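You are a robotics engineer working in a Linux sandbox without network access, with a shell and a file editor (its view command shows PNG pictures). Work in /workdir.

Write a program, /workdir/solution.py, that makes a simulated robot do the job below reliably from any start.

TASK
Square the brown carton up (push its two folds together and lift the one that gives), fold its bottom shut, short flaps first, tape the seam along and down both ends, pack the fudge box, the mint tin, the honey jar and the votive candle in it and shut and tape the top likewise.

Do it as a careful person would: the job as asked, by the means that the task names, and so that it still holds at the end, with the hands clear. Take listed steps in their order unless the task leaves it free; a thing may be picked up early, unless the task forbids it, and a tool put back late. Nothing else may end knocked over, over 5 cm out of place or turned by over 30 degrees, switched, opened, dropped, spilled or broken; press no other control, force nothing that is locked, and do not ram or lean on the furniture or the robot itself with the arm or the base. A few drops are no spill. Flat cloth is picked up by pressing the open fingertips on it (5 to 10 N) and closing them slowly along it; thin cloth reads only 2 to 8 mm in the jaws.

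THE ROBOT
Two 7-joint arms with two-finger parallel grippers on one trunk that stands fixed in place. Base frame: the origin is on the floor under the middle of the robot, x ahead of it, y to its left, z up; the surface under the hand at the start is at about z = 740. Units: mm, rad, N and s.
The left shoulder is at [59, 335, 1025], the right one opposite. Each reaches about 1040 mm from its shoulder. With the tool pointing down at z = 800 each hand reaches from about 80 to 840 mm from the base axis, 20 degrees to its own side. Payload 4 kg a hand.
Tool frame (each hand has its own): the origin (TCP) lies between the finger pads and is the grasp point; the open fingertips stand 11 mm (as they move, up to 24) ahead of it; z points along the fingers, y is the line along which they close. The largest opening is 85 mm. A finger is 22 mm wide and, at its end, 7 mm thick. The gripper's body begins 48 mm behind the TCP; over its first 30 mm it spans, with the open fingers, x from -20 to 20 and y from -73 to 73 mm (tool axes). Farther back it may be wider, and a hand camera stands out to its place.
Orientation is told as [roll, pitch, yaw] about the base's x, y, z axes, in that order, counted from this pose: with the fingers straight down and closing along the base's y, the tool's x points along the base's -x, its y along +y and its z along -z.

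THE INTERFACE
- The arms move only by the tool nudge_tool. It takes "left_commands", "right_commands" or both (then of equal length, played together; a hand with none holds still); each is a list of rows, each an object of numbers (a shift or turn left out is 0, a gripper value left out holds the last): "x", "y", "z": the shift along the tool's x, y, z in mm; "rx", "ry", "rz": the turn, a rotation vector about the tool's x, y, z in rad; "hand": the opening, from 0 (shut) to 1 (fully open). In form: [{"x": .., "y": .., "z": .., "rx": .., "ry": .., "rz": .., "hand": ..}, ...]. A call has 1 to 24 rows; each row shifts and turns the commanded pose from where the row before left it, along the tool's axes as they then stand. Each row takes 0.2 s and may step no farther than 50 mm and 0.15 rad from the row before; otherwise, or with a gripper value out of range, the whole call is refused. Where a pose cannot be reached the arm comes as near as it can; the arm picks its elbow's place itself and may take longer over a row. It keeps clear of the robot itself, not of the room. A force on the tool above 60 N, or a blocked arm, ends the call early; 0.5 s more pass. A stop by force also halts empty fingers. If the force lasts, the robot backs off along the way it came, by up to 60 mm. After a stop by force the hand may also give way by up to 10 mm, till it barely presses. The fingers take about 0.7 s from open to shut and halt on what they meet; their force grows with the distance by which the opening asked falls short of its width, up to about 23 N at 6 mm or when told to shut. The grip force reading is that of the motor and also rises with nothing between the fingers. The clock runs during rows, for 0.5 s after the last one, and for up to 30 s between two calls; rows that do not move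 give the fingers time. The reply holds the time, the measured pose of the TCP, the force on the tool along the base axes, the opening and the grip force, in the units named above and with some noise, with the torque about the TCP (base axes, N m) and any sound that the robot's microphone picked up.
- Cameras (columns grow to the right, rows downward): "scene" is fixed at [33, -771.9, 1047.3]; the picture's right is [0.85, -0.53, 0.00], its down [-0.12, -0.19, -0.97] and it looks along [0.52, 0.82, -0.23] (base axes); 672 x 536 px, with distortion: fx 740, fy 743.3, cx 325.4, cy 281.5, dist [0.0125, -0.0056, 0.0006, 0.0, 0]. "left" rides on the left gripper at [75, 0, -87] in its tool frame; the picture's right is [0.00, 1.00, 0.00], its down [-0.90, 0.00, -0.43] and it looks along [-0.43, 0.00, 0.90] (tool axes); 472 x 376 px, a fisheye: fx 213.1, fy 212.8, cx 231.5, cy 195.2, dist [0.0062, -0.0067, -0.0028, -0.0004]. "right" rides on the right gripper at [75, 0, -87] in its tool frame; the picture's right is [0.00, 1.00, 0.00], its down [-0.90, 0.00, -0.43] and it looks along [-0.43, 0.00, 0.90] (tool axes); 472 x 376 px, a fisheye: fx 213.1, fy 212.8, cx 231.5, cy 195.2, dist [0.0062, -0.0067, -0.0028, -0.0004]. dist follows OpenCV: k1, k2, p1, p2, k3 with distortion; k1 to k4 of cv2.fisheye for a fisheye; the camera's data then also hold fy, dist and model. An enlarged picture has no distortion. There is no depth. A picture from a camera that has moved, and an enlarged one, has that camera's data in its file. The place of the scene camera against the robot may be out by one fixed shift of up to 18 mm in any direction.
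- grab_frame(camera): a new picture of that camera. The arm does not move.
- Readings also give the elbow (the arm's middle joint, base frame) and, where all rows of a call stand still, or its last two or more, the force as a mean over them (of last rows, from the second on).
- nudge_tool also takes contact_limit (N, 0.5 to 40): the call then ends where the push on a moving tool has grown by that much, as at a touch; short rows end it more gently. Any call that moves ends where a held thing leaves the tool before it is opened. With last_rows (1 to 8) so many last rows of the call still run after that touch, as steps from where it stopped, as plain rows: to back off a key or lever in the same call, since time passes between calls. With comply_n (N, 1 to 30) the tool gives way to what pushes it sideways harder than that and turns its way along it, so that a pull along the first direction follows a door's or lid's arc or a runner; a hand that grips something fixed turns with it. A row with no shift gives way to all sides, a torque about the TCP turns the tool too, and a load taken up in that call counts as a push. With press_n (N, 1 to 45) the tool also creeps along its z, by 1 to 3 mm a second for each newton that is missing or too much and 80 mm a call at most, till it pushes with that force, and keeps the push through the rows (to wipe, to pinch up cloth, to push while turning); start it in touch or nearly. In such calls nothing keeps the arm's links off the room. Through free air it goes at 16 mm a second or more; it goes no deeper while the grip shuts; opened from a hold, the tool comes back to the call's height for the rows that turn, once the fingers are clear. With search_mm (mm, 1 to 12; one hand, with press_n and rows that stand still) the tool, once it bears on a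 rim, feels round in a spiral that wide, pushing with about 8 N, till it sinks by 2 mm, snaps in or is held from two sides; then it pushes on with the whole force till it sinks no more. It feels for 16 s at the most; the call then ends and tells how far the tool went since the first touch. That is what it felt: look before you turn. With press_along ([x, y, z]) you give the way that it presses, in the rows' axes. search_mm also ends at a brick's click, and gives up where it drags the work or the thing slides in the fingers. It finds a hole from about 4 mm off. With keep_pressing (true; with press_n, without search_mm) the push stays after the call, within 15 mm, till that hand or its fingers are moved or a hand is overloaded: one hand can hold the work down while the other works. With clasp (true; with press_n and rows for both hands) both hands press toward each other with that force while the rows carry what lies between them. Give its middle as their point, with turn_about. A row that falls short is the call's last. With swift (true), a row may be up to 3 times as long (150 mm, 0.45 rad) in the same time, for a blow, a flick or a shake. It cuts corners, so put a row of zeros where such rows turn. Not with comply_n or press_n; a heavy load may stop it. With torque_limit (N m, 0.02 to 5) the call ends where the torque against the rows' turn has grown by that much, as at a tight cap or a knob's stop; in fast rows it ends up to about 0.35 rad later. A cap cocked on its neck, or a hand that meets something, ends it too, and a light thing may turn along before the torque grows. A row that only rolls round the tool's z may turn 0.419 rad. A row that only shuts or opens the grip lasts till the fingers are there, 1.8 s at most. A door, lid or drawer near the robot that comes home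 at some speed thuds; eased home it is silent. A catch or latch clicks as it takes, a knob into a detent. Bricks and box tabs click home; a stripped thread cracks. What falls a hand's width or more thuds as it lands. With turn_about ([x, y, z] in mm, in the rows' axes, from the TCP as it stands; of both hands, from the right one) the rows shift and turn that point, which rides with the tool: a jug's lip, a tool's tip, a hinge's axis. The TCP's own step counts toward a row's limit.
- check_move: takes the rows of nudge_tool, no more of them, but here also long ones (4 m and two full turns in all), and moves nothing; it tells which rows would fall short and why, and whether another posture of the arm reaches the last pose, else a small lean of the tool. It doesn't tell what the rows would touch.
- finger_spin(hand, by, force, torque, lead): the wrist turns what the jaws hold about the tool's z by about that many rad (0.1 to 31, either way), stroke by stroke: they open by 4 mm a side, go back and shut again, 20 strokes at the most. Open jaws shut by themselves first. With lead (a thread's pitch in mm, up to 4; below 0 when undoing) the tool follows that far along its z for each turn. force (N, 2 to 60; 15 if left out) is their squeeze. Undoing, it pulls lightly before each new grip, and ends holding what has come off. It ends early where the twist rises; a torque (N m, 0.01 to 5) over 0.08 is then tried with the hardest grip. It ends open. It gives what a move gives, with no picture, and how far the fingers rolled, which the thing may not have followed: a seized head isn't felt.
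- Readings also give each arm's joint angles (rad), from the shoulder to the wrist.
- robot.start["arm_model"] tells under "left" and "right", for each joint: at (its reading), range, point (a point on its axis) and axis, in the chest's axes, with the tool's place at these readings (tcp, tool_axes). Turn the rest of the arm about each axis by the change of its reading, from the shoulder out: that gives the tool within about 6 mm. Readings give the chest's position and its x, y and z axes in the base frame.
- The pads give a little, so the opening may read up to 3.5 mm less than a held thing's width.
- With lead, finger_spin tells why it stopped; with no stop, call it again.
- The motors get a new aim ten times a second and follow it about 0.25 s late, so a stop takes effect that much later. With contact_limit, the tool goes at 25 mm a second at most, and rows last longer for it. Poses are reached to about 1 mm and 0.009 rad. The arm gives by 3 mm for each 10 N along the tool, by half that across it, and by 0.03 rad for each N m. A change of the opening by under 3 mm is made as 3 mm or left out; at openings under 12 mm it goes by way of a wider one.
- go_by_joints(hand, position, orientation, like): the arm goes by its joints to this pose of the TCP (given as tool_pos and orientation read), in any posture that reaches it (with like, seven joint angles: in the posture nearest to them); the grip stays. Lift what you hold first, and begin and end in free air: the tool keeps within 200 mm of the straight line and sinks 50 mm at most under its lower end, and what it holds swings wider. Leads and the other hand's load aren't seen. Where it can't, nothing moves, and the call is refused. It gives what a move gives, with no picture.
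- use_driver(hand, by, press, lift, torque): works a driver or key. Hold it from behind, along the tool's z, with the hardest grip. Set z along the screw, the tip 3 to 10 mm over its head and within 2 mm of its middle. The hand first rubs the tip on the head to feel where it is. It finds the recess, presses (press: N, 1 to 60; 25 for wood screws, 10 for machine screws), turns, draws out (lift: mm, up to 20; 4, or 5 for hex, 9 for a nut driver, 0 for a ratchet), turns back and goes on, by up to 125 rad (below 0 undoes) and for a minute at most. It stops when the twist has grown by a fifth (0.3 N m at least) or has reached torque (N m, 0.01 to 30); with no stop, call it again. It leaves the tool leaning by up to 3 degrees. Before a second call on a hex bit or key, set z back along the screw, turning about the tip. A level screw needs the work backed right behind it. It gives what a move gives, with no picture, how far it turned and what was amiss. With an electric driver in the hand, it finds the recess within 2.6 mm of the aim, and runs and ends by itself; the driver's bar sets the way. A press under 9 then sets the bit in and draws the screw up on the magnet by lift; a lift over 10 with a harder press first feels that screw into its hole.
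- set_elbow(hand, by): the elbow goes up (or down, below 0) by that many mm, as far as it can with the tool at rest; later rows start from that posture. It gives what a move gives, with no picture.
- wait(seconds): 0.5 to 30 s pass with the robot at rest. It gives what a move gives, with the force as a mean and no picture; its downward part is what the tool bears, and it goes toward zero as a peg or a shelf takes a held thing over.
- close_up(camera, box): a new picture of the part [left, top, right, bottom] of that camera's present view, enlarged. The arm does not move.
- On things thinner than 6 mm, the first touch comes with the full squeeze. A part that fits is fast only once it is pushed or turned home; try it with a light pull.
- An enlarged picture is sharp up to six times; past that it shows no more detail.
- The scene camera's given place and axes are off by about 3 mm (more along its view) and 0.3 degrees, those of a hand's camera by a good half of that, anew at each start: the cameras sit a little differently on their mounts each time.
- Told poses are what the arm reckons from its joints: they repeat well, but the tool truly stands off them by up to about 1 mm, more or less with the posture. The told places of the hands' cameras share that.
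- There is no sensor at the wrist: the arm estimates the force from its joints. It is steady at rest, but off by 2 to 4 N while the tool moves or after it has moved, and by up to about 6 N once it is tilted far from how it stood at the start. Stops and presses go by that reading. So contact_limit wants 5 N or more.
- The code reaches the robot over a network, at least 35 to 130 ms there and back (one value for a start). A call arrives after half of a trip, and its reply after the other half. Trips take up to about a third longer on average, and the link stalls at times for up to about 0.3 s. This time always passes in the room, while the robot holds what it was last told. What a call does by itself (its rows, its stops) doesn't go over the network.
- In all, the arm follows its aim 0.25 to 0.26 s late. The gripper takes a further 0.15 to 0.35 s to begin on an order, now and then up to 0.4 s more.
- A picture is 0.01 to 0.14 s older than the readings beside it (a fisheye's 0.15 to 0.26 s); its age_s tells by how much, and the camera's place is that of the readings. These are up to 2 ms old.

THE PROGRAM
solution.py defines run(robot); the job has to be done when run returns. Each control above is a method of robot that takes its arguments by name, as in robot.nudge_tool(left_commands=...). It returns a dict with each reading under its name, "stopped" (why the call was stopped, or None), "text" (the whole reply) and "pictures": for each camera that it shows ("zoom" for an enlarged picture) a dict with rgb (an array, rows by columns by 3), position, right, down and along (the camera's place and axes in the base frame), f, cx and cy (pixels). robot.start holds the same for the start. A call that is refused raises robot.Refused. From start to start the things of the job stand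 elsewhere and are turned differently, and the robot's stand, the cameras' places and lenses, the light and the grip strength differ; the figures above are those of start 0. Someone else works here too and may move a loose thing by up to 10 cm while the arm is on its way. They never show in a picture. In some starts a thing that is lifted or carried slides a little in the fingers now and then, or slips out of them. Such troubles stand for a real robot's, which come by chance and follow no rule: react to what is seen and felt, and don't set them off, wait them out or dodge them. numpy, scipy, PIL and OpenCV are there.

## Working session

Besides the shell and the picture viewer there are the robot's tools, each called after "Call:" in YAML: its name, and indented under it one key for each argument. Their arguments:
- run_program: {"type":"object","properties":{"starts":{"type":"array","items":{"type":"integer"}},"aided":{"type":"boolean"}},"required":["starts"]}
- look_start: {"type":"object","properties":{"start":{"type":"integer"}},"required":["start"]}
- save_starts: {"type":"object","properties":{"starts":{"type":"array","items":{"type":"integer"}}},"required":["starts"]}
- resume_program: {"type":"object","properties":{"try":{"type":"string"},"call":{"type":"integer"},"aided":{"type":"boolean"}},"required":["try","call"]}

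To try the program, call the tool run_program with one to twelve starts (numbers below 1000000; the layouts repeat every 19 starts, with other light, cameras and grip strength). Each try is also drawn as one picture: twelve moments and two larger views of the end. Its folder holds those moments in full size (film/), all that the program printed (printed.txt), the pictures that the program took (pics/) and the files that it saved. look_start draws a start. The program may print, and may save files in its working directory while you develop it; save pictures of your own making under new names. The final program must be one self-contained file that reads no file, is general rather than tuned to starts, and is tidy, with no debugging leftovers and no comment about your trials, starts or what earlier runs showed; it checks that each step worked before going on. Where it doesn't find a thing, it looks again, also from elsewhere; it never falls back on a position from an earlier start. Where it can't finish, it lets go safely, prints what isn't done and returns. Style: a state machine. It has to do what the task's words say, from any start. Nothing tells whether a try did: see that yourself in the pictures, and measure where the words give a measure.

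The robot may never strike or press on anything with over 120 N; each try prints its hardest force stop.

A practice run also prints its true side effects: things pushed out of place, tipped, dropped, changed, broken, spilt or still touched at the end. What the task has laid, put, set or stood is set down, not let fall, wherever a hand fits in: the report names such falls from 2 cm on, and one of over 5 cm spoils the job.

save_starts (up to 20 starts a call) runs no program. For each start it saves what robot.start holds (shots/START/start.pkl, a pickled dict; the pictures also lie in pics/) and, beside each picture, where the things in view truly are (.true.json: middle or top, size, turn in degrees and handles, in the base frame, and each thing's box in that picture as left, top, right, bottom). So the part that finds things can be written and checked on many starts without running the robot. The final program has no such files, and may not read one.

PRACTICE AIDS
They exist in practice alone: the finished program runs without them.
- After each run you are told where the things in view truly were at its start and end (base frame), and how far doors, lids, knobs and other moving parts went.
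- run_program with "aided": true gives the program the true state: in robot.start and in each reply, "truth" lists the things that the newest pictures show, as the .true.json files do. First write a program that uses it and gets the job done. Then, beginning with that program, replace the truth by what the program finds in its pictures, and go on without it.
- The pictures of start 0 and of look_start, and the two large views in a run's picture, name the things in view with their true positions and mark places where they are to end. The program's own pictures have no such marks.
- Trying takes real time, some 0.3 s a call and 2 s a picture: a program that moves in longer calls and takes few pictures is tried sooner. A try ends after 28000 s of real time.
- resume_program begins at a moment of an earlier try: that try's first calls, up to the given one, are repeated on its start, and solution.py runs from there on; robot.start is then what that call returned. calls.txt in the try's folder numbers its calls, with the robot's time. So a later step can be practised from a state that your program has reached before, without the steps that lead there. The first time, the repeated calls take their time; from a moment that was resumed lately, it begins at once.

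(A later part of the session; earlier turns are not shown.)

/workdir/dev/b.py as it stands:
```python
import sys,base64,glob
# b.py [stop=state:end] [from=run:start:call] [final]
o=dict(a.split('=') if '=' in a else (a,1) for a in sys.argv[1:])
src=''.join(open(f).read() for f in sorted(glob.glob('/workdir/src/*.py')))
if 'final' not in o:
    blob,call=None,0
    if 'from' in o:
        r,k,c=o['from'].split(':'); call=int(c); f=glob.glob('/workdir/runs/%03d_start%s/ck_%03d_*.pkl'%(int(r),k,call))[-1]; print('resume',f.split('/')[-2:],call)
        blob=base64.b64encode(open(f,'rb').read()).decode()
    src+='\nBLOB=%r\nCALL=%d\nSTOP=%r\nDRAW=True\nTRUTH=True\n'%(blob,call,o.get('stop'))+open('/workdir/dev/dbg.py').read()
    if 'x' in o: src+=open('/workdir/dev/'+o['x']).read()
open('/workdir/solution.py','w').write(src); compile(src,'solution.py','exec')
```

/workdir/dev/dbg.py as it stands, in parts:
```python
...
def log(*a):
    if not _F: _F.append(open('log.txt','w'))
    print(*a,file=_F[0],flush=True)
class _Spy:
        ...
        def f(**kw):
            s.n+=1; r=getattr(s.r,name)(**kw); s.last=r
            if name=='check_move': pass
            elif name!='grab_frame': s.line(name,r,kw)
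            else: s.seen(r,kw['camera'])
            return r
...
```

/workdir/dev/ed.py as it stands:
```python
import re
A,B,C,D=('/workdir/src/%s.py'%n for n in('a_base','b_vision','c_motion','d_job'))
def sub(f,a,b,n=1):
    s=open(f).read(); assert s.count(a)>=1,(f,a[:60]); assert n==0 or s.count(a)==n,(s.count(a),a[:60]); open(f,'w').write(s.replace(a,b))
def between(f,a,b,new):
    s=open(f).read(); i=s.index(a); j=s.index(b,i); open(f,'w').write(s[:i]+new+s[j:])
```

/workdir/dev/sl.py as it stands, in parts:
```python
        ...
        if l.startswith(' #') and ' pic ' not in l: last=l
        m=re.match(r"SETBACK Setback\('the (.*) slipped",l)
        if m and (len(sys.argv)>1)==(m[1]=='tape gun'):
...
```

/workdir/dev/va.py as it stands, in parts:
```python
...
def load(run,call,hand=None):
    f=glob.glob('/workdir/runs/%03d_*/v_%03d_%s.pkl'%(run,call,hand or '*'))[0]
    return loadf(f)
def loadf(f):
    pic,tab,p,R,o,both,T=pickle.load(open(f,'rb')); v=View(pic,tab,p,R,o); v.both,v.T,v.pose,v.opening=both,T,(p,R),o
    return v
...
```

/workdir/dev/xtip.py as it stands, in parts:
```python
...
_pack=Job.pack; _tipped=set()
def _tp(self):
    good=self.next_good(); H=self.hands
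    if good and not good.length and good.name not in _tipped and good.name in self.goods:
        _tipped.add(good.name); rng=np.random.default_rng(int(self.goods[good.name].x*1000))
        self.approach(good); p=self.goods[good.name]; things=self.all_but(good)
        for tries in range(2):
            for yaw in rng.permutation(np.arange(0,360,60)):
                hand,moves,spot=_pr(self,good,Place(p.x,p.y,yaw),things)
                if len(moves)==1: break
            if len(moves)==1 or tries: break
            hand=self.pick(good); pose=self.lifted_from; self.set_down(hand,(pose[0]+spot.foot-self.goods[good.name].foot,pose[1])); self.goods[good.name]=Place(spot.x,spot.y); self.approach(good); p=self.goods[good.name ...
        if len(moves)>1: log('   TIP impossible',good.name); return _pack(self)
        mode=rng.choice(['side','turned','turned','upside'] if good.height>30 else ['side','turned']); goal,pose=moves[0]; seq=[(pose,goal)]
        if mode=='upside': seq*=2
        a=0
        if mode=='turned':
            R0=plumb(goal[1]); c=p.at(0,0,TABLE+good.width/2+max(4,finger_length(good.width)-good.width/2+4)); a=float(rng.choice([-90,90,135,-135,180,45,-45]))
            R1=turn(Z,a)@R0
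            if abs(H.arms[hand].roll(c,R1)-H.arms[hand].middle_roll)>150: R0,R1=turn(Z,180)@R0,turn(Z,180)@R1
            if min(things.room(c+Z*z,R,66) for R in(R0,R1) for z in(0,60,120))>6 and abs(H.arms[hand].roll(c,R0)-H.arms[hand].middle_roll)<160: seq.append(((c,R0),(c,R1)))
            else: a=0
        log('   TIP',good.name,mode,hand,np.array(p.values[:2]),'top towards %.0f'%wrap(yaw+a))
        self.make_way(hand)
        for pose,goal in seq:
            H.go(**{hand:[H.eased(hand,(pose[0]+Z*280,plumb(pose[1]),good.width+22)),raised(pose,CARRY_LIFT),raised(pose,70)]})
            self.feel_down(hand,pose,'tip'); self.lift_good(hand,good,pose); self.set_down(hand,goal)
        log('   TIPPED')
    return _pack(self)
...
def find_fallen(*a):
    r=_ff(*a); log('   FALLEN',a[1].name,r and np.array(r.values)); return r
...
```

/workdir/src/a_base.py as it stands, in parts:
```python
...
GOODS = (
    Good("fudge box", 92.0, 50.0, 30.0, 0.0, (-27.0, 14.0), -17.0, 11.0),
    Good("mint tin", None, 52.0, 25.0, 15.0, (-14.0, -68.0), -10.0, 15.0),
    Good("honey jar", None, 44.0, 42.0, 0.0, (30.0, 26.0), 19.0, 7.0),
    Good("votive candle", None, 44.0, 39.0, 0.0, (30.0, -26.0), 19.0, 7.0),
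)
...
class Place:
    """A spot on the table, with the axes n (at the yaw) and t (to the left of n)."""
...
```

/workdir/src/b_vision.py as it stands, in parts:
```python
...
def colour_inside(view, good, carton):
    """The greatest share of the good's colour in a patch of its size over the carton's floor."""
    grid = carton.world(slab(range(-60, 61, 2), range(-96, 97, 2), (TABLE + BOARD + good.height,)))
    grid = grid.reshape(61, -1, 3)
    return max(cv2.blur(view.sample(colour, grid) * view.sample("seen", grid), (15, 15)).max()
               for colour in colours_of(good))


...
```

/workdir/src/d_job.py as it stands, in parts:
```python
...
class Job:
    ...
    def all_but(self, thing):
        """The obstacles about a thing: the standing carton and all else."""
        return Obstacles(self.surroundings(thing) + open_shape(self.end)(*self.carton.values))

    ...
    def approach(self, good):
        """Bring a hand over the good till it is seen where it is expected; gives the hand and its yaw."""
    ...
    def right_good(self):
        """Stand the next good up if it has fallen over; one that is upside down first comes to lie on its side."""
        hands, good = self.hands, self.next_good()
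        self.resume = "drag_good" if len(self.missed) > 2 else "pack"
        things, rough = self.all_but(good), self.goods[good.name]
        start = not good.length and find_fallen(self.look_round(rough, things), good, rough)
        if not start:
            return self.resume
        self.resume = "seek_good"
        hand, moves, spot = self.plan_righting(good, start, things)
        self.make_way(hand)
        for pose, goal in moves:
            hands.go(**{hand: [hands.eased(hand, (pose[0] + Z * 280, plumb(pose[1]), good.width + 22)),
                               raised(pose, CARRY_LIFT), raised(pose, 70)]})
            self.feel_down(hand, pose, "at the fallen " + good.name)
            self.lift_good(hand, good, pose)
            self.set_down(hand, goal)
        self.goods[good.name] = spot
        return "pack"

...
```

```bash
cd /workdir/dev; cat > e95.py <<'EOF'
from ed import *
sub(D,'''        self.resume = "seek_good"
        hand, moves, spot''','''        self.resume = "pack"
        del self.goods[good.name]
        hand, moves, spot''')
X='/workdir/dev/xtip.py'
sub(X,"        self.approach(good); p=self.goods[good.name]; things=self.all_but(good)\n","""        if rng.random()<(0.6 if good.height<30 else 0.15): log('   TIP',good.name,'lost'); del self.goods[good.name]; return _pack(self)
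        self.approach(good); p=self.goods[good.name]; things=self.all_but(good)
""")
EOF
python3 e95.py; cat > t95.py <<'EOF'
from va import *
_fit=fit
def fit(*a,**k):
    r=_fit(*a,**k); print('   ',r.values,'%.2f'%r.support); return r
import glob
for k,calls,g,near in (('093_start163',(315,318,321,324),2,(338,125)),('091_start155',(352,355,358,361),2,(377,249))):
    V=[loadf(sorted(glob.glob('/workdir/runs/%s/v_*_left.pkl'%k),key=lambda f:abs(int(f.split('v_')[-1][:3])-c))[0]) for c in calls]
    r=find_fallen(V,GOODS[g],Place(*near)); print(k,r and r.values)
EOF
python3 t95.py; python3 b.py stop=fold_short:top x=xtip.py
```

```text
093_start163 (344.04031375873126, 125.20856490200677, 14.874659040374732)
091_start155 (381.65862748943823, 245.40209697797732, 178.01991580486327)
```

Call:
run_program:
  starts: [157,159,160,162,166,156,161,163]

```text
start 157: the program ran to its end; ended at 811 s after 464 calls; force stops 0; side effects: none; picture: runs/094_start157/film.png
truly, at the start (base frame, mm): brown carton middle [417.0, -267.0, 742.0], turned -86.0 degrees; fudge box middle [464.0, -42.0, 755.0], turned 66.0 degrees; brown carton inside top [372.0, -270.0, 818.0], turned -86.0 degrees; mint tin middle [452.0, 122.0, 752.0], turned -136.0 degrees; honey jar middle [294.0, -90.0, 761.0], turned 102.0 degrees; votive candle middle [295.0, 16.0, 759.0], turned 15.0 degrees; green tape gun middle [454.0, -636.0, 769.0], turned 5.0 degrees; brown carton right top flap middle [514.0, -446.0, 744.0], turned to -0.0 degrees (shut 90.0, open 0.0); brown carton right wall middle [430.0, -452.0, 744.0], turned to 2.0 degrees (shut 90.0, open 0.0); brown carton back top flap middle [516.0, -411.0, 751.0], turned to 0.0 degrees (shut 90.0, open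 0.0); brown carton back wall middle [427.0, -417.0, 751.0], turned to 178.0 degrees (shut 90.0, open 0.0); brown carton right bottom flap middle [345.0, -458.0, 744.0], turned to -0.0 degrees (shut 90.0, open 0.0); brown carton back bottom flap middle [339.0, -423.0, 751.0], turned to 0.0 degrees (shut 90.0, open 0.0); brown carton left wall middle [414.0, -232.0, 748.0], turned to 2.0 degrees (shut 90.0, open 0.0); brown carton left bottom flap middle [329.0, -238.0, 748.0], turned to 0.0 degrees (shut 90.0, open 0.0); brown carton left top flap middle [499.0, -226.0, 748.0], turned to 0.0 degrees (shut 90.0, open 0.0)
truly, at the end (base frame, mm): brown carton middle [535.0, -250.0, 792.0], turned -92.0 degrees; fudge box middle [424.0, -236.0, 761.0], turned 89.0 degrees; brown carton inside top [458.0, -248.0, 748.0], turned -92.0 degrees; mint tin middle [440.0, -319.0, 760.0], turned -147.0 degrees; honey jar middle [501.0, -230.0, 767.0], turned 57.0 degrees; votive candle middle [497.0, -276.0, 766.0], turned -149.0 degrees; brown carton back top flap middle [382.0, -252.0, 881.0], turned to 1.3 degrees (shut 90.0, open 0.0); brown carton right top flap middle [455.0, -363.0, 877.0], turned to -0.0 degrees (shut 90.0, open 0.0); brown carton left top flap middle [461.0, -139.0, 877.0], turned to 0.0 degrees (shut 90.0, open 0.0); brown carton front top flap middle [535.0, -250.0, 881.0], turned to 0.4 degrees (shut 90.0, open 0.0); brown carton back wall middle [381.0, -252.0, 792.0], turned to 92.5 degrees (shut 90.0, open 0.0); brown carton right wall middle [455.0, -363.0, 792.0], turned to 87.5 degrees (shut 90.0, open 0.0); brown carton left wall middle [461.0, -139.0, 792.0], turned to 87.5 degrees (shut 90.0, open 0.0); brown carton back bottom flap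 middle [420.0, -253.0, 742.0], turned to 90.2 degrees (shut 90.0, open 0.0); brown carton right bottom flap middle [455.0, -324.0, 746.0], turned to 89.9 degrees (shut 90.0, open 0.0); brown carton left bottom flap middle [462.0, -177.0, 746.0], turned to 89.9 degrees (shut 90.0, open 0.0)
truly, parts that move: brown carton right top flap turns from 90 (shut) to 0 (open) degrees: -0 at the start, -0 to -0 on the way, -0 at the end; brown carton right wall turns from 90 (shut) to 0 (open) degrees: 2 at the start, 2 to 135 on the way, 87.5 at the end; brown carton back top flap turns from 90 (shut) to 0 (open) degrees: 0 at the start, 0 to 1.5 on the way, 1.3 at the end; brown carton back wall turns from 90 (shut) to 0 (open) degrees: 178 at the start, 45 to 178 on the way, 92.5 at the end; brown carton right bottom flap turns from 90 (shut) to 0 (open) degrees: -0 at the start, -0 to 152.5 on the way, 89.9 at the end; brown carton back bottom flap turns from 90 (shut) to 0 (open) degrees: 0 at the start, 0 to 90.4 on the way, 90.2 at the end; brown carton left wall turns from 90 (shut) to 0 (open) degrees: 2 at the start, 2 to 135 on the way, 87.5 at the end; brown carton left bottom flap turns from 90 (shut) to 0 (open) degrees: 0 at the start, 0 to 151.5 on the way, 89.9 at the end
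pack (top): the fingers did not shut on the votive candle
pack (top): the fingers did not shut on the votive candle
pack (top): the fingers did not shut on the votive candle
Not done: fold the top shut, tape the top

start 159: the program ran to its end; ended at 883 s after 493 calls; force stops 0; side effects: none; picture: runs/094_start159/film.png
truly, at the start (base frame, mm): brown carton middle [502.0, -146.0, 742.0], turned -113.0 degrees; fudge box middle [540.0, 170.0, 755.0], turned 110.0 degrees; brown carton inside top [461.0, -129.0, 818.0], turned -113.0 degrees; mint tin middle [455.0, 71.0, 752.0], turned -73.0 degrees; honey jar middle [565.0, 45.0, 761.0], turned 3.0 degrees; votive candle middle [656.0, 103.0, 759.0], turned 38.0 degrees; brown carton back wall middle [444.0, -284.0, 751.0], turned to 178.0 degrees (shut 90.0, open 0.0); brown carton back top flap middle [525.0, -319.0, 751.0], turned to 0.0 degrees (shut 90.0, open 0.0); brown carton back bottom flap middle [362.0, -249.0, 751.0], turned to 0.0 degrees (shut 90.0, open 0.0); brown carton right bottom flap middle [352.0, -283.0, 744.0], turned to -0.0 degrees (shut 90.0, open 0.0); brown carton front top flap middle [584.0, -181.0, 742.0], turned to 0.0 degrees (shut 90.0, open 0.0); brown carton left wall middle [516.0, -114.0, 748.0], turned to 2.0 degrees (shut 90.0, open 0.0); brown carton front bottom flap middle [421.0, -111.0, 742.0], turned to 0.0 degrees (shut 90.0, open 0.0); brown carton left top flap middle [594.0, -147.0, 748.0], turned to 0.0 degrees (shut 90.0, open 0.0); brown carton left bottom flap middle [438.0, -81.0, 748.0], turned to 0.0 degrees (shut 90.0, open 0.0)
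truly, at the end (base frame, mm): brown carton middle [524.0, -198.0, 792.0], turned -91.0 degrees; fudge box middle [413.0, -185.0, 761.0], turned 91.0 degrees; brown carton inside top [447.0, -196.0, 748.0], turned -91.0 degrees; mint tin middle [432.0, -269.0, 760.0], turned -145.0 degrees; honey jar middle [490.0, -175.0, 767.0], turned -32.0 degrees; votive candle middle [481.0, -223.0, 767.0], turned 147.0 degrees; brown carton back top flap middle [371.0, -201.0, 881.0], turned to 1.3 degrees (shut 90.0, open 0.0); brown carton right top flap middle [444.0, -311.0, 877.0], turned to -0.0 degrees (shut 90.0, open 0.0); brown carton left top flap middle [450.0, -87.0, 877.0], turned to 0.0 degrees (shut 90.0, open 0.0); brown carton front top flap middle [523.0, -198.0, 881.0], turned to 0.5 degrees (shut 90.0, open 0.0); brown carton back wall middle [370.0, -201.0, 792.0], turned to 92.6 degrees (shut 90.0, open 0.0); brown carton right wall middle [444.0, -311.0, 792.0], turned to 87.4 degrees (shut 90.0, open 0.0); brown carton left wall middle [450.0, -87.0, 792.0], turned to 87.4 degrees (shut 90.0, open 0.0); brown carton back bottom flap middle [408.0, -202.0, 742.0], turned to 90.2 degrees (shut 90.0, open 0.0); brown carton right bottom flap middle [444.0, -273.0, 746.0], turned to 89.9 degrees (shut 90.0, open 0.0); brown carton left bottom flap middle [450.0, -126.0, 746.0], turned to 89.9 degrees (shut 90.0, open 0.0)
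truly, parts that move: brown carton back wall turns from 90 (shut) to 0 (open) degrees: 178 at the start, 45 to 178 on the way, 92.6 at the end; brown carton back top flap turns from 90 (shut) to 0 (open) degrees: 0 at the start, 0 to 1.9 on the way, 1.3 at the end; brown carton back bottom flap turns from 90 (shut) to 0 (open) degrees: 0 at the start, 0 to 90.4 on the way, 90.2 at the end; brown carton right bottom flap turns from 90 (shut) to 0 (open) degrees: -0 at the start, -0 to 152.6 on the way, 89.9 at the end; brown carton front top flap turns from 90 (shut) to 0 (open) degrees: 0 at the start, 0 to 1.4 on the way, 0.5 at the end; brown carton left wall turns from 90 (shut) to 0 (open) degrees: 2 at the start, 2 to 135 on the way, 87.4 at the end; brown carton front bottom flap turns from 90 (shut) to 0 (open) degrees: 0 at the start, 0 to 90.3 on the way, 90.2 at the end; brown carton left top flap turns from 90 (shut) to 0 (open) degrees: 0 at the start, 0 to 0 on the way, 0 at the end
pack (top): the mint tin has been moved
pack (top): the mint tin is not where it was
pack (top): the votive candle is not seen in the carton
Not done: fold the top shut, tape the top

start 160: the program ran to its end; ended at 825 s after 476 calls; force stops 0; side effects: none; picture: runs/094_start160/film.png
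truly, at the start (base frame, mm): brown carton middle [385.0, -75.0, 742.0], turned -90.0 degrees; fudge box middle [570.0, 153.0, 755.0], turned -160.0 degrees; brown carton inside top [340.0, -75.0, 818.0], turned -90.0 degrees; mint tin middle [381.0, 174.0, 752.0], turned -168.0 degrees; honey jar middle [494.0, 275.0, 761.0], turned 158.0 degrees; votive candle middle [243.0, 197.0, 759.0], turned -108.0 degrees; brown carton left top flap middle [470.0, -40.0, 748.0], turned to 0.0 degrees (shut 90.0, open 0.0); brown carton front top flap middle [474.0, -75.0, 742.0], turned to 0.0 degrees (shut 90.0, open 0.0); brown carton left wall middle [385.0, -40.0, 748.0], turned to 2.0 degrees (shut 90.0, open 0.0); brown carton back top flap middle [474.0, -225.0, 751.0], turned to 0.0 degrees (shut 90.0, open 0.0); brown carton back wall middle [385.0, -225.0, 751.0], turned to 178.0 degrees (shut 90.0, open 0.0); brown carton left bottom flap middle [300.0, -40.0, 748.0], turned to 0.0 degrees (shut 90.0, open 0.0); brown carton front bottom flap middle [296.0, -75.0, 742.0], turned to 0.0 degrees (shut 90.0, open 0.0); brown carton back bottom flap middle [296.0, -225.0, 751.0], turned to 0.0 degrees (shut 90.0, open 0.0); leaflet middle [729.0, -150.0, 873.0], turned -90.0 degrees
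truly, at the end (base frame, mm): brown carton middle [521.0, -196.0, 792.0], turned -90.0 degrees; fudge box middle [410.0, -184.0, 761.0], turned 91.0 degrees; brown carton inside top [444.0, -196.0, 748.0], turned -90.0 degrees; mint tin middle [429.0, -267.0, 760.0], turned -32.0 degrees; honey jar middle [487.0, -172.0, 767.0], turned 83.0 degrees; votive candle middle [482.0, -221.0, 765.0], turned -115.0 degrees; brown carton back top flap middle [368.0, -203.0, 881.0], turned to 1.3 degrees (shut 90.0, open 0.0); brown carton left top flap middle [444.0, -88.0, 877.0], turned to -0.0 degrees (shut 90.0, open 0.0); brown carton right top flap middle [445.0, -311.0, 877.0], turned to 0.0 degrees (shut 90.0, open 0.0); brown carton front top flap middle [521.0, -196.0, 881.0], turned to -0.1 degrees (shut 90.0, open 0.0); brown carton back wall middle [368.0, -203.0, 792.0], turned to 92.6 degrees (shut 90.0, open 0.0); brown carton left wall middle [444.0, -88.0, 792.0], turned to 87.4 degrees (shut 90.0, open 0.0); brown carton right wall middle [445.0, -311.0, 792.0], turned to 87.4 degrees (shut 90.0, open 0.0); brown carton back bottom flap middle [406.0, -203.0, 742.0], turned to 90.2 degrees (shut 90.0, open 0.0); brown carton left bottom flap middle [446.0, -126.0, 746.0], turned to 89.9 degrees (shut 90.0, open 0.0); brown carton right bottom flap middle [443.0, -273.0, 746.0], turned to 89.9 degrees (shut 90.0, open 0.0)
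truly, parts that move: brown carton left top flap turns from 90 (shut) to 0 (open) degrees: 0 at the start, 0 to 0 on the way, -0 at the end; brown carton front top flap turns from 90 (shut) to 0 (open) degrees: 0 at the start, -0.1 to 0.9 on the way, -0.1 at the end; brown carton left wall turns from 90 (shut) to 0 (open) degrees: 2 at the start, 2 to 135 on the way, 87.4 at the end; brown carton back top flap turns from 90 (shut) to 0 (open) degrees: 0 at the start, -0.1 to 1.7 on the way, 1.3 at the end; brown carton back wall turns from 90 (shut) to 0 (open) degrees: 178 at the start, 45 to 178 on the way, 92.6 at the end; brown carton left bottom flap turns from 90 (shut) to 0 (open) degrees: 0 at the start, 0 to 150.3 on the way, 89.9 at the end; brown carton front bottom flap turns from 90 (shut) to 0 (open) degrees: 0 at the start, 0 to 90.3 on the way, 90.2 at the end; brown carton back bottom flap turns from 90 (shut) to 0 (open) degrees: 0 at the start, 0 to 90.4 on the way, 90.2 at the end
pack (top): the honey jar is not where it was
pack (top): the honey jar is not where it was
Not done: fold the top shut, tape the top

start 162: the program ran to its end; ended at 757 s after 434 calls; force stops 0; side effects: none; picture: runs/094_start162/film.png
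truly, at the start (base frame, mm): brown carton middle [494.0, -64.0, 742.0], turned -96.0 degrees; fudge box middle [671.0, 163.0, 755.0], turned -94.0 degrees; brown carton inside top [450.0, -59.0, 818.0], turned -96.0 degrees; mint tin middle [508.0, 191.0, 752.0], turned 98.0 degrees; honey jar middle [660.0, 296.0, 761.0], turned 48.0 degrees; votive candle middle [502.0, 307.0, 759.0], turned 74.0 degrees; brown carton back wall middle [478.0, -213.0, 751.0], turned to 178.0 degrees (shut 90.0, open 0.0); brown carton back top flap middle [566.0, -222.0, 751.0], turned to 0.0 degrees (shut 90.0, open 0.0); brown carton front top flap middle [582.0, -73.0, 742.0], turned to 0.0 degrees (shut 90.0, open 0.0); brown carton left wall middle [498.0, -29.0, 748.0], turned to 2.0 degrees (shut 90.0, open 0.0); brown carton left top flap middle [582.0, -38.0, 748.0], turned to 0.0 degrees (shut 90.0, open 0.0); brown carton back bottom flap middle [390.0, -204.0, 751.0], turned to 0.0 degrees (shut 90.0, open 0.0); brown carton front bottom flap middle [406.0, -55.0, 742.0], turned to 0.0 degrees (shut 90.0, open 0.0); brown carton left bottom flap middle [413.0, -20.0, 748.0], turned to 0.0 degrees (shut 90.0, open 0.0); brown carton right bottom flap middle [390.0, -239.0, 744.0], turned to -0.0 degrees (shut 90.0, open 0.0); green tape gun middle [573.0, -411.0, 769.0], turned -6.0 degrees
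truly, at the end (base frame, mm): brown carton middle [513.0, -185.0, 792.0], turned -89.0 degrees; fudge box middle [399.0, -178.0, 761.0], turned -88.0 degrees; brown carton inside top [436.0, -186.0, 748.0], turned -89.0 degrees; mint tin middle [419.0, -253.0, 760.0], turned -143.0 degrees; honey jar middle [476.0, -164.0, 767.0], turned -21.0 degrees; votive candle middle [472.0, -211.0, 766.0], turned -142.0 degrees; brown carton back top flap middle [360.0, -193.0, 881.0], turned to 0.2 degrees (shut 90.0, open 0.0); brown carton left top flap middle [435.0, -77.0, 877.0], turned to 0.0 degrees (shut 90.0, open 0.0); brown carton front top flap middle [513.0, -185.0, 881.0], turned to 0.6 degrees (shut 90.0, open 0.0); brown carton right top flap middle [438.0, -301.0, 877.0], turned to 0.0 degrees (shut 90.0, open 0.0); brown carton back wall middle [359.0, -193.0, 792.0], turned to 92.6 degrees (shut 90.0, open 0.0); brown carton left wall middle [435.0, -77.0, 792.0], turned to 87.4 degrees (shut 90.0, open 0.0); brown carton right wall middle [437.0, -301.0, 792.0], turned to 87.4 degrees (shut 90.0, open 0.0); brown carton back bottom flap middle [398.0, -193.0, 742.0], turned to 90.2 degrees (shut 90.0, open 0.0); brown carton left bottom flap middle [437.0, -115.0, 746.0], turned to 89.9 degrees (shut 90.0, open 0.0); brown carton right bottom flap middle [435.0, -263.0, 746.0], turned to 89.9 degrees (shut 90.0, open 0.0)
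truly, parts that move: brown carton back wall turns from 90 (shut) to 0 (open) degrees: 178 at the start, 45 to 178 on the way, 92.6 at the end; brown carton back top flap turns from 90 (shut) to 0 (open) degrees: 0 at the start, 0 to 1.9 on the way, 0.2 at the end; brown carton front top flap turns from 90 (shut) to 0 (open) degrees: 0 at the start, 0 to 1.8 on the way, 0.6 at the end; brown carton left wall turns from 90 (shut) to 0 (open) degrees: 2 at the start, 2 to 135 on the way, 87.4 at the end; brown carton left top flap turns from 90 (shut) to 0 (open) degrees: 0 at the start, 0 to 0 on the way, 0 at the end; brown carton back bottom flap turns from 90 (shut) to 0 (open) degrees: 0 at the start, 0 to 90.4 on the way, 90.2 at the end; brown carton front bottom flap turns from 90 (shut) to 0 (open) degrees: 0 at the start, 0 to 90.3 on the way, 90.2 at the end; brown carton left bottom flap turns from 90 (shut) to 0 (open) degrees: 0 at the start, 0 to 150 on the way, 89.9 at the end
pack (top): the fingers did not shut on the votive candle
pack (top): the fingers did not shut on the votive candle
pack (top): the fingers did not shut on the votive candle
Not done: fold the top shut, tape the top

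start 166: the program ran to its end; ended at 943 s after 621 calls; force stops 0; side effects: none; picture: runs/094_start166/film.png
truly, at the start (base frame, mm): brown carton middle [324.0, -94.0, 742.0], turned -72.0 degrees; fudge box middle [590.0, 67.0, 755.0], turned 159.0 degrees; brown carton inside top [281.0, -107.0, 818.0], turned -72.0 degrees; mint tin middle [319.0, 152.0, 752.0], turned 27.0 degrees; honey jar middle [421.0, 112.0, 761.0], turned -176.0 degrees; votive candle middle [372.0, 280.0, 759.0], turned -97.0 degrees; leaflet middle [670.0, -221.0, 873.0], turned -87.0 degrees; brown carton back top flap middle [454.0, -209.0, 751.0], turned to 0.0 degrees (shut 90.0, open 0.0); brown carton back wall middle [370.0, -236.0, 751.0], turned to 178.0 degrees (shut 90.0, open 0.0); brown carton front top flap middle [408.0, -66.0, 742.0], turned to 0.0 degrees (shut 90.0, open 0.0); brown carton left top flap middle [394.0, -34.0, 748.0], turned to 0.0 degrees (shut 90.0, open 0.0); brown carton left wall middle [313.0, -60.0, 748.0], turned to 2.0 degrees (shut 90.0, open 0.0); brown carton back bottom flap middle [285.0, -263.0, 751.0], turned to 0.0 degrees (shut 90.0, open 0.0); brown carton front bottom flap middle [239.0, -121.0, 742.0], turned to 0.0 degrees (shut 90.0, open 0.0); brown carton left bottom flap middle [232.0, -86.0, 748.0], turned to 0.0 degrees (shut 90.0, open 0.0); marker pen middle [820.0, 300.0, 749.0], turned -58.0 degrees
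truly, at the end (base frame, mm): brown carton middle [469.0, -207.0, 792.0], turned -91.0 degrees; fudge box middle [362.0, -197.0, 761.0], turned 90.0 degrees; brown carton inside top [392.0, -206.0, 748.0], turned -91.0 degrees; mint tin middle [529.0, 181.0, 765.0], turned 150.0 degrees; honey jar middle [421.0, 112.0, 761.0], turned -176.0 degrees; votive candle middle [372.0, 280.0, 759.0], turned -97.0 degrees; green tape gun middle [416.0, -564.0, 769.0], turned -8.0 degrees; brown carton right top flap middle [391.0, -321.0, 877.0], turned to -0.0 degrees (shut 90.0, open 0.0); brown carton right wall middle [391.0, -321.0, 792.0], turned to 87.4 degrees (shut 90.0, open 0.0); brown carton back top flap middle [316.0, -211.0, 881.0], turned to 1.3 degrees (shut 90.0, open 0.0); brown carton right bottom flap middle [390.0, -283.0, 746.0], turned to 90.0 degrees (shut 90.0, open 0.0); brown carton back wall middle [315.0, -211.0, 792.0], turned to 92.6 degrees (shut 90.0, open 0.0); brown carton front top flap middle [469.0, -207.0, 881.0], turned to 0.1 degrees (shut 90.0, open 0.0)
truly, parts that move: brown carton back top flap turns from 90 (shut) to 0 (open) degrees: 0 at the start, 0 to 2.1 on the way, 1.3 at the end; brown carton back wall turns from 90 (shut) to 0 (open) degrees: 178 at the start, 45 to 178 on the way, 92.6 at the end; brown carton front top flap turns from 90 (shut) to 0 (open) degrees: 0 at the start, 0 to 1 on the way, 0.1 at the end; brown carton left top flap turns from 90 (shut) to 0 (open) degrees: 0 at the start, 0 to 0 on the way, -0 at the end; brown carton left wall turns from 90 (shut) to 0 (open) degrees: 2 at the start, 2 to 135 on the way, 87.4 at the end; brown carton back bottom flap turns from 90 (shut) to 0 (open)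 degrees: 0 at the start, 0 to 90.4 on the way, 90.2 at the end; brown carton front bottom flap turns from 90 (shut) to 0 (open) degrees: 0 at the start, 0 to 90.3 on the way, 90.3 at the end; brown carton left bottom flap turns from 90 (shut) to 0 (open) degrees: 0 at the start, 0 to 150.1 on the way, 89.9 at the end
pack (top): the mint tin is not where it was
pack (top): the mint tin is not where it was
pack (top): the mint tin is not where it was
pack (top): the mint tin is not where it was
pack (top): the mint tin is not where it was
pack (top): the mint tin is not where it was
pack (top): the mint tin is not where it was
pack (top): the mint tin is not where it was
seek_good (top): left hand out of reach, approached as far as the arm can: row 6 (row 6: joint 1 at its end (1 is at the shoulder); short by 32.0 mm and 0.0 rad)
pack (top): the mint tin is not where it was
Not done: pack the mint tin, pack the honey jar, pack the votive candle, fold the top shut, tape the top

start 156: the program ran to its end; ended at 946 s after 537 calls; force stops 0; side effects: none; picture: runs/094_start156/film.png
truly, at the start (base frame, mm): brown carton middle [374.0, -35.0, 742.0], turned -92.0 degrees; fudge box middle [603.0, 212.0, 755.0], turned 156.0 degrees; brown carton inside top [330.0, -33.0, 818.0], turned -92.0 degrees; mint tin middle [361.0, 170.0, 752.0], turned -12.0 degrees; honey jar middle [269.0, 194.0, 761.0], turned -107.0 degrees; votive candle middle [381.0, 281.0, 759.0], turned 18.0 degrees; leaflet middle [671.0, -88.0, 873.0], turned -92.0 degrees; brown carton back top flap middle [458.0, -188.0, 751.0], turned to 0.0 degrees (shut 90.0, open 0.0); brown carton front top flap middle [463.0, -38.0, 742.0], turned to 0.0 degrees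 (shut 90.0, open 0.0); brown carton left top flap middle [460.0, -3.0, 748.0], turned to 0.0 degrees (shut 90.0, open 0.0); brown carton back wall middle [369.0, -185.0, 751.0], turned to 178.0 degrees (shut 90.0, open 0.0); brown carton left wall middle [375.0, 0.0, 748.0], turned to 2.0 degrees (shut 90.0, open 0.0); brown carton back bottom flap middle [281.0, -182.0, 751.0], turned to 0.0 degrees (shut 90.0, open 0.0); brown carton front bottom flap middle [286.0, -32.0, 742.0], turned to 0.0 degrees (shut 90.0, open 0.0); brown carton left bottom flap middle [291.0, 3.0, 748.0], turned to 0.0 degrees (shut 90.0, open 0.0); green tape gun middle [415.0, -397.0, 769.0], turned -4.0 degrees
truly, at the end (base frame, mm): brown carton middle [466.0, -155.0, 792.0], turned -89.0 degrees; fudge box middle [353.0, -147.0, 761.0], turned 93.0 degrees; brown carton inside top [389.0, -156.0, 748.0], turned -89.0 degrees; mint tin middle [372.0, -226.0, 760.0], turned 142.0 degrees; honey jar middle [428.0, -134.0, 767.0], turned -145.0 degrees; votive candle middle [426.0, -180.0, 766.0], turned -54.0 degrees; brown carton back top flap middle [313.0, -163.0, 881.0], turned to 0.8 degrees (shut 90.0, open 0.0); brown carton left top flap middle [387.0, -47.0, 877.0], turned to 0.0 degrees (shut 90.0, open 0.0); brown carton right top flap middle [390.0, -271.0, 877.0], turned to 0.1 degrees (shut 90.0, open 0.0); brown carton front top flap middle [466.0, -155.0, 881.0], turned to 0.1 degrees (shut 90.0, open 0.0); brown carton back wall middle [312.0, -163.0, 792.0], turned to 92.5 degrees (shut 90.0, open 0.0); brown carton left wall middle [387.0, -47.0, 792.0], turned to 87.5 degrees (shut 90.0, open 0.0); brown carton right wall middle [390.0, -271.0, 792.0], turned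 to 87.5 degrees (shut 90.0, open 0.0); brown carton back bottom flap middle [350.0, -163.0, 742.0], turned to 90.2 degrees (shut 90.0, open 0.0); brown carton left bottom flap middle [389.0, -85.0, 746.0], turned to 89.9 degrees (shut 90.0, open 0.0); brown carton right bottom flap middle [388.0, -233.0, 746.0], turned to 89.9 degrees (shut 90.0, open 0.0)
truly, parts that move: brown carton back top flap turns from 90 (shut) to 0 (open) degrees: 0 at the start, 0 to 2.5 on the way, 0.8 at the end; brown carton front top flap turns from 90 (shut) to 0 (open) degrees: 0 at the start, 0 to 1.1 on the way, 0.1 at the end; brown carton left top flap turns from 90 (shut) to 0 (open) degrees: 0 at the start, 0 to 0 on the way, 0 at the end; brown carton back wall turns from 90 (shut) to 0 (open) degrees: 178 at the start, 45 to 178 on the way, 92.5 at the end; brown carton left wall turns from 90 (shut) to 0 (open) degrees: 2 at the start, 2 to 135 on the way, 87.5 at the end; brown carton back bottom flap turns from 90 (shut) to 0 (open) degrees: 0 at the start, 0 to 90.4 on the way, 90.2 at the end; brown carton front bottom flap turns from 90 (shut) to 0 (open) degrees: 0 at the start, 0 to 90.4 on the way, 90.2 at the end; brown carton left bottom flap turns from 90 (shut) to 0 (open) degrees: 0 at the start, 0 to 152.8 on the way, 89.9 at the end
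pack (top): the mint tin is not where it was
pack (top): the mint tin has been moved
pack (top): the fingers did not shut on the votive candle
pack (top): the fingers did not shut on the votive candle
pack (top): the fingers did not shut on the votive candle
Not done: fold the top shut, tape the top

start 161: the program ran to its end; ended at 809 s after 442 calls; force stops 0; side effects: none; picture: runs/094_start161/film.png
truly, at the start (base frame, mm): brown carton middle [566.0, 84.0, 742.0], turned -95.0 degrees; fudge box middle [519.0, 400.0, 755.0], turned -129.0 degrees; brown carton inside top [522.0, 87.0, 818.0], turned -95.0 degrees; mint tin middle [371.0, 146.0, 752.0], turned 138.0 degrees; honey jar middle [661.0, 245.0, 761.0], turned 72.0 degrees; votive candle middle [583.0, 252.0, 759.0], turned 179.0 degrees; brown carton back bottom flap middle [465.0, -58.0, 751.0], turned to 0.0 degrees (shut 90.0, open 0.0); brown carton right bottom flap middle [466.0, -94.0, 744.0], turned to -0.0 degrees (shut 90.0, open 0.0); brown carton back wall middle [554.0, -66.0, 751.0], turned to 178.0 degrees (shut 90.0, open 0.0); brown carton front bottom flap middle [478.0, 91.0, 742.0], turned to 0.0 degrees (shut 90.0, open 0.0); brown carton back top flap middle [642.0, -73.0, 751.0], turned to 0.0 degrees (shut 90.0, open 0.0); brown carton left bottom flap middle [484.0, 126.0, 748.0], turned to 0.0 degrees (shut 90.0, open 0.0); brown carton left wall middle [569.0, 119.0, 748.0], turned to 2.0 degrees (shut 90.0, open 0.0); brown carton front top flap middle [655.0, 76.0, 742.0], turned to 0.0 degrees (shut 90.0, open 0.0); brown carton left top flap middle [654.0, 112.0, 748.0], turned to 0.0 degrees (shut 90.0, open 0.0); leaflet middle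 [809.0, -126.0, 873.0], turned -90.0 degrees
truly, at the end (base frame, mm): brown carton middle [502.0, -164.0, 792.0], turned -89.0 degrees; fudge box middle [390.0, -156.0, 761.0], turned 91.0 degrees; brown carton inside top [426.0, -165.0, 748.0], turned -89.0 degrees; mint tin middle [410.0, -236.0, 760.0], turned -85.0 degrees; honey jar middle [466.0, -144.0, 767.0], turned 83.0 degrees; votive candle middle [463.0, -191.0, 766.0], turned -128.0 degrees; brown carton back top flap middle [350.0, -172.0, 881.0], turned to 1.3 degrees (shut 90.0, open 0.0); brown carton left top flap middle [424.0, -56.0, 877.0], turned to -0.0 degrees (shut 90.0, open 0.0); brown carton right top flap middle [427.0, -280.0, 877.0], turned to -0.0 degrees (shut 90.0, open 0.0); brown carton front top flap middle [502.0, -164.0, 881.0], turned to 0.3 degrees (shut 90.0, open 0.0); brown carton back wall middle [349.0, -172.0, 792.0], turned to 92.6 degrees (shut 90.0, open 0.0); brown carton left wall middle [424.0, -56.0, 792.0], turned to 87.4 degrees (shut 90.0, open 0.0); brown carton right wall middle [427.0, -280.0, 792.0], turned to 87.4 degrees (shut 90.0, open 0.0); brown carton back bottom flap middle [387.0, -172.0, 742.0], turned to 90.2 degrees (shut 90.0, open 0.0); brown carton left bottom flap middle [426.0, -94.0, 746.0], turned to 89.9 degrees (shut 90.0, open 0.0); brown carton right bottom flap middle [425.0, -242.0, 746.0], turned to 89.9 degrees (shut 90.0, open 0.0)
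truly, parts that move: brown carton back bottom flap turns from 90 (shut) to 0 (open) degrees: 0 at the start, 0 to 90.4 on the way, 90.2 at the end; brown carton right bottom flap turns from 90 (shut) to 0 (open) degrees: -0 at the start, -0 to 153.9 on the way, 89.9 at the end; brown carton back wall turns from 90 (shut) to 0 (open) degrees: 178 at the start, 45 to 178 on the way, 92.6 at the end; brown carton front bottom flap turns from 90 (shut) to 0 (open) degrees: 0 at the start, 0 to 90.4 on the way, 90.2 at the end; brown carton back top flap turns from 90 (shut) to 0 (open) degrees: 0 at the start, 0 to 2.4 on the way, 1.3 at the end; brown carton left bottom flap turns from 90 (shut) to 0 (open) degrees: 0 at the start, 0 to 150 on the way, 89.9 at the end; brown carton left wall turns from 90 (shut) to 0 (open) degrees: 2 at the start, 2 to 135 on the way, 87.4 at the end; brown carton front top flap turns from 90 (shut) to 0 (open) degrees: 0 at the start, 0 to 2 on the way, 0.3 at the end
pack (top): the honey jar is not where it was
Not done: fold the top shut, tape the top

start 163: the program ran to its end; ended at 584 s after 327 calls; force stops 0; side effects: none; picture: runs/094_start163/film.png
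truly, at the start (base frame, mm): brown carton middle [345.0, -185.0, 742.0], turned -77.0 degrees; fudge box middle [286.0, 29.0, 755.0], turned -17.0 degrees; brown carton inside top [302.0, -195.0, 818.0], turned -77.0 degrees; mint tin middle [517.0, 77.0, 752.0], turned -99.0 degrees; honey jar middle [345.0, 124.0, 761.0], turned -25.0 degrees; votive candle middle [482.0, -32.0, 759.0], turned -95.0 degrees; leaflet middle [720.0, -260.0, 873.0], turned -90.0 degrees; brown carton back top flap middle [466.0, -310.0, 751.0], turned to 0.0 degrees (shut 90.0, open 0.0); green tape gun middle [390.0, -519.0, 769.0], turned -16.0 degrees; brown carton back wall middle [380.0, -331.0, 751.0], turned to 178.0 degrees (shut 90.0, open 0.0); brown carton left top flap middle [419.0, -131.0, 748.0], turned to 0.0 degrees (shut 90.0, open 0.0); brown carton front top flap middle [431.0, -164.0, 742.0], turned to 0.0 degrees (shut 90.0, open 0.0); brown carton back bottom flap middle [293.0, -351.0, 751.0], turned to 0.0 degrees (shut 90.0, open 0.0); brown carton left wall middle [337.0, -151.0, 748.0], turned to 2.0 degrees (shut 90.0, open 0.0); marker pen middle [820.0, 250.0, 749.0], turned -58.0 degrees; brown carton front bottom flap middle [259.0, -205.0, 742.0], turned to 0.0 degrees (shut 90.0, open 0.0)
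truly, at the end (base frame, mm): brown carton middle [522.0, -225.0, 792.0], turned -90.0 degrees; fudge box middle [410.0, -215.0, 761.0], turned -89.0 degrees; brown carton inside top [445.0, -225.0, 748.0], turned -90.0 degrees; mint tin middle [432.0, -297.0, 760.0], turned -114.0 degrees; honey jar middle [486.0, -205.0, 767.0], turned -67.0 degrees; votive candle middle [485.0, -255.0, 766.0], turned -58.0 degrees; brown carton back top flap middle [370.0, -231.0, 881.0], turned to 1.3 degrees (shut 90.0, open 0.0); brown carton left top flap middle [445.0, -116.0, 877.0], turned to 0.0 degrees (shut 90.0, open 0.0); brown carton right top flap middle [445.0, -340.0, 877.0], turned to 0.1 degrees (shut 90.0, open 0.0); brown carton front top flap middle [523.0, -225.0, 881.0], turned to -0.5 degrees (shut 90.0, open 0.0); brown carton back wall middle [369.0, -231.0, 792.0], turned to 92.6 degrees (shut 90.0, open 0.0); brown carton left wall middle [445.0, -116.0, 792.0], turned to 87.4 degrees (shut 90.0, open 0.0); brown carton right wall middle [445.0, -340.0, 792.0], turned to 87.4 degrees (shut 90.0, open 0.0); brown carton back bottom flap middle [407.0, -231.0, 742.0], turned to 90.2 degrees (shut 90.0, open 0.0); brown carton right bottom flap middle [444.0, -302.0, 746.0], turned to 89.9 degrees (shut 90.0, open 0.0); brown carton left bottom flap middle [447.0, -154.0, 746.0], turned to 89.9 degrees (shut 90.0, open 0.0)
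truly, parts that move: brown carton back top flap turns from 90 (shut) to 0 (open) degrees: 0 at the start, 0 to 2.1 on the way, 1.3 at the end; brown carton back wall turns from 90 (shut) to 0 (open) degrees: 178 at the start, 45 to 178 on the way, 92.6 at the end; brown carton left top flap turns from 90 (shut) to 0 (open) degrees: 0 at the start, 0 to 0 on the way, 0 at the end; brown carton front top flap turns from 90 (shut) to 0 (open) degrees: 0 at the start, -0.5 to 1.2 on the way, -0.5 at the end; brown carton back bottom flap turns from 90 (shut) to 0 (open) degrees: 0 at the start, 0 to 90.4 on the way, 90.2 at the end; brown carton left wall turns from 90 (shut) to 0 (open) degrees: 2 at the start, 2 to 135 on the way, 87.4 at the end; brown carton front bottom flap turns from 90 (shut) to 0 (open) degrees: 0 at the start, 0 to 90.3 on the way, 90.2 at the end; brown carton left bottom flap turns from 90 (shut) to 0 (open) degrees: 0 at the start, 0 to 150.9 on the way, 89.9 at the end
Not done: fold the top shut, tape the top
```

```bash
cd /workdir/dev; for k in 157 159 160 162 156 161 163; do echo == $k; grep -E "TIP |STRAY|FALLEN|PLAN|STATE drag|SETBACK|inside 0\.[0-4]" ../runs/094_start$k/log.txt | sed 's/ carton \[.*//; s/SETBACK Setback//' | cut -c1-90 | tr '\n' '|' | tr -s ' '; echo; done; echo == 166;  grep -E "TIP |STRAY|FALLEN|PLAN|STATE (seek|right|drag)|SETBACK|fit good|fit lying|ROOM|top [01]" ../runs/094_start166/log.txt | sed -n '/TIP mint/,$p' | sed 's/ carton \[.*//; s/ d \[.*//; s/_shape//' | cut -c1-90 | head -64
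```

```text
== 157
 TIP mint tin lost| FALLEN mint tin None| TIP impossible honey jar| TIP votive candle turned left [368.5 60. ] top towards -30|('the fingers did not shut on the votive candle')|('the fingers did not shut on the votive candle')|('the fingers did not shut on the votive candle')| FALLEN votive candle [362. 63.6 150.4]| PLAN right 2 [370. 60. 135.]|
== 159
 TIP mint tin turned left [451. 182.3] top towards -30|('the mint tin has been moved')|('the mint tin is not where it was')| FALLEN mint tin [455.3 183.6 -27.9]| PLAN left 2 [450. 180. 45.]| TIP honey jar lost| FALLEN honey jar None| TIP votive candle turned left [533. 182.6] top towards 150| inside 0.21|('the votive candle is not seen in the carton')| inside 0.28|
== 160
 TIP mint tin lost| FALLEN mint tin None| TIP honey jar upside left [496.6 276.8] top towards -120|('the honey jar is not where it was')| inside 0.02| STRAY honey jar [494. 279.7 0. ]| FALLEN honey jar [496. 279.8 10. ]| PLAN left 2 [530. 300. 90.]|('the honey jar is not where it was')| inside 0.03| STRAY honey jar [533. 297.1 0. ]| FALLEN honey jar [535.1 302.7 89.9]| PLAN left 1 [535.1 302.7 89.9]| TIP votive candle lost| FALLEN votive candle None| inside 0.43|
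== 162
 TIP mint tin lost| FALLEN mint tin None| TIP honey jar lost| FALLEN honey jar None| TIP votive candle turned left [501.5 309.7] top towards -165|('the fingers did not shut on the votive candle')|('the fingers did not shut on the votive candle')|('the fingers did not shut on the votive candle')| FALLEN votive candle [500.1 316.4 194. ]| PLAN left 2 [530. 300. 90.]|
== 156
 TIP mint tin side left [450.6 181.5] top towards -120|('the mint tin is not where it was')| FALLEN mint tin [483.5 161.7 241.9]| PLAN left 2 [450. 180. 45.]|('the mint tin has been moved')| TIP impossible honey jar| TIP votive candle turned left [381.9 282.5] top towards 105|('the fingers did not shut on the votive candle')|('the fingers did not shut on the votive candle')|('the fingers did not shut on the votive candle')| FALLEN votive candle [378.1 283.4 118.4]| PLAN left 2 [370. 300. 90.]|
== 161
 TIP mint tin lost| FALLEN mint tin None| TIP honey jar turned left [450.8 301.1] top towards 30|('the honey jar is not where it was')| inside 0.00| STRAY honey jar [443. 309.7 0. ]| FALLEN honey jar [443.9 309.3 29.8]| PLAN left 2 [450. 300. 45.]| TIP votive candle upside left [582.7 252.4] top towards 60|
== 163
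 TIP mint tin lost| FALLEN mint tin None| TIP honey jar lost| FALLEN honey jar None| TIP votive candle lost| FALLEN votive candle None|
== 166
   TIP mint tin turned left [528.3 179.9] top towards 60
   ROOM mint tin left 330 39.9 [528.3 179.9  -4.1]
   fit good [527.9 191.1  -3.2] s0.41
   fit good [512.8 177.8  -0.9] s0.39
SETBACK Setback('the mint tin is not where it was')
STATE seek_good top call 261
   fit good [543.  189.4   2.7] s0.49
   fit good [373.  283.8   0.6] s0.34
   fit good [374.6 286.    4. ] s0.38
   fit good [539.1 186.9  -1.6] s0.54
   fit good [372.8 284.2   1.5] s0.44
   fit good [ 292.4 -573.2   -1. ] s0.66
STATE right_good top call 277
   fit good [ 288.8 -570.9    1.6] s0.22
   fit lying [ 281.6 -579.9    4.1] s0.31
   fit lying [ 289.8 -567.4   84.3] s0.55
   fit lying [ 289.9 -567.6   85.1] s0.57
   fit lying [ 289.9 -567.7   85.8] s0.57
   FALLEN mint tin None
   ROOM mint tin right 0 12.8 [ 292.4 -573.2   -1. ]
   fit good [ 262.4 -435.2    0. ] s0.00
SETBACK Setback('the mint tin is not where it was')
STATE seek_good top call 301
   fit good [542.4 187.6   2.6] s0.38
   fit good [373.5 285.1  -0.6] s0.49
   fit good [537.4 187.4  -0.4] s0.49
   fit good [375.1 285.9   6.1] s0.47
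   fit good [538.9 183.2   3.1] s0.41
   fit good [239.  332.3   0. ] s0.00
   fit good [ 292.4 -573.2   -0.4] s0.62
STATE right_good top call 317
   fit good [ 288.7 -568.     2.6] s0.23
   fit lying [ 280.8 -579.6    3.7] s0.30
   fit lying [ 288.8 -567.4   84.7] s0.57
   fit lying [ 289.1 -567.4   84.7] s0.57
   fit lying [ 288.2 -567.7   86. ] s0.54
   FALLEN mint tin None
   ROOM mint tin right 180 10.8 [ 292.4 -573.2   -0.4]
   fit good [ 284.3 -551.5    1.9] s0.26
SETBACK Setback('the mint tin is not where it was')
STATE seek_good top call 342
   fit good [542.6 187.8   0.8] s0.41
   fit good [373.  283.5   0.8] s0.39
   fit good [535.5 185.1  -4.1] s0.47
   fit good [373.8 282.3   5.8] s0.39
   fit good [539.9 185.9   2.5] s0.48
   fit good [239.  332.3   0. ] s0.00
   fit good [ 292.8 -574.3   -1.3] s0.64
STATE right_good top call 358
   fit good [ 288.1 -569.3    1.1] s0.22
   fit lying [ 279.9 -579.8    1.3] s0.30
   fit lying [ 289.9 -567.4   84. ] s0.53
   fit lying [ 289.2 -567.4   84.6] s0.52
   fit lying [ 287.5 -568.2   87. ] s0.50
   FALLEN mint tin None
STATE drag_good top call 373
   ROOM mint tin right 315 29.3 [ 292.8 -654.3   -1.3]
   fit good [ 350.4 -564.6    1.3] s0.34
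   fit good [ 253.8 -750.3    0. ] s0.00
SETBACK Setback('the mint tin is not where it was')
STATE seek_good top call 388
   fit good [542.3 189.2  -1.6] s0.44
   fit good [374.2 285.7   0.8] s0.59
   fit good [537.8 187.8  -2.6] s0.50
```

```bash
cd /workdir/dev; cat > t96.py <<'EOF'
from va import *
import re
S={g.name:[] for g in GOODS}; P={g.name:[] for g in GOODS}
for d in sorted(glob.glob('/workdir/runs/08[3-8]_start*')):
    cks=sorted(glob.glob(d+'/ck_*_pack.pkl'))
    for c in cks:
        n=int(c.split('ck_')[1][:3]); D=pickle.load(open(c,'rb'))
        fs=glob.glob(d+'/v_%03d_*.pkl'%n)
        if not fs: continue
        v=loadf(fs[0]); carton=Place(*D['carton'][1])
        if abs(v.eye[2]-1127.5)>8: continue
        for g in GOODS:
            (P if 'pack the '+g.name in D['done'] else S)[g.name].append(colour_inside(v,g,carton))
for g in GOODS: print(g.name,'absent',len(S[g.name]),np.percentile(S[g.name],[50,95,100]),'present',np.percentile(P[g.name],[0,5,50]))
EOF
python3 t96.py
```

```text
fudge box absent 35 [0.   0.03 0.03] present [0.9  0.92 0.96]
mint tin absent 70 [0. 0. 0.] present [0.7  0.71 0.76]
honey jar absent 105 [0.02 0.07 0.13] present [1. 1. 1.]
votive candle absent 140 [0. 0. 0.] present [0.39 0.47 0.83]
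```

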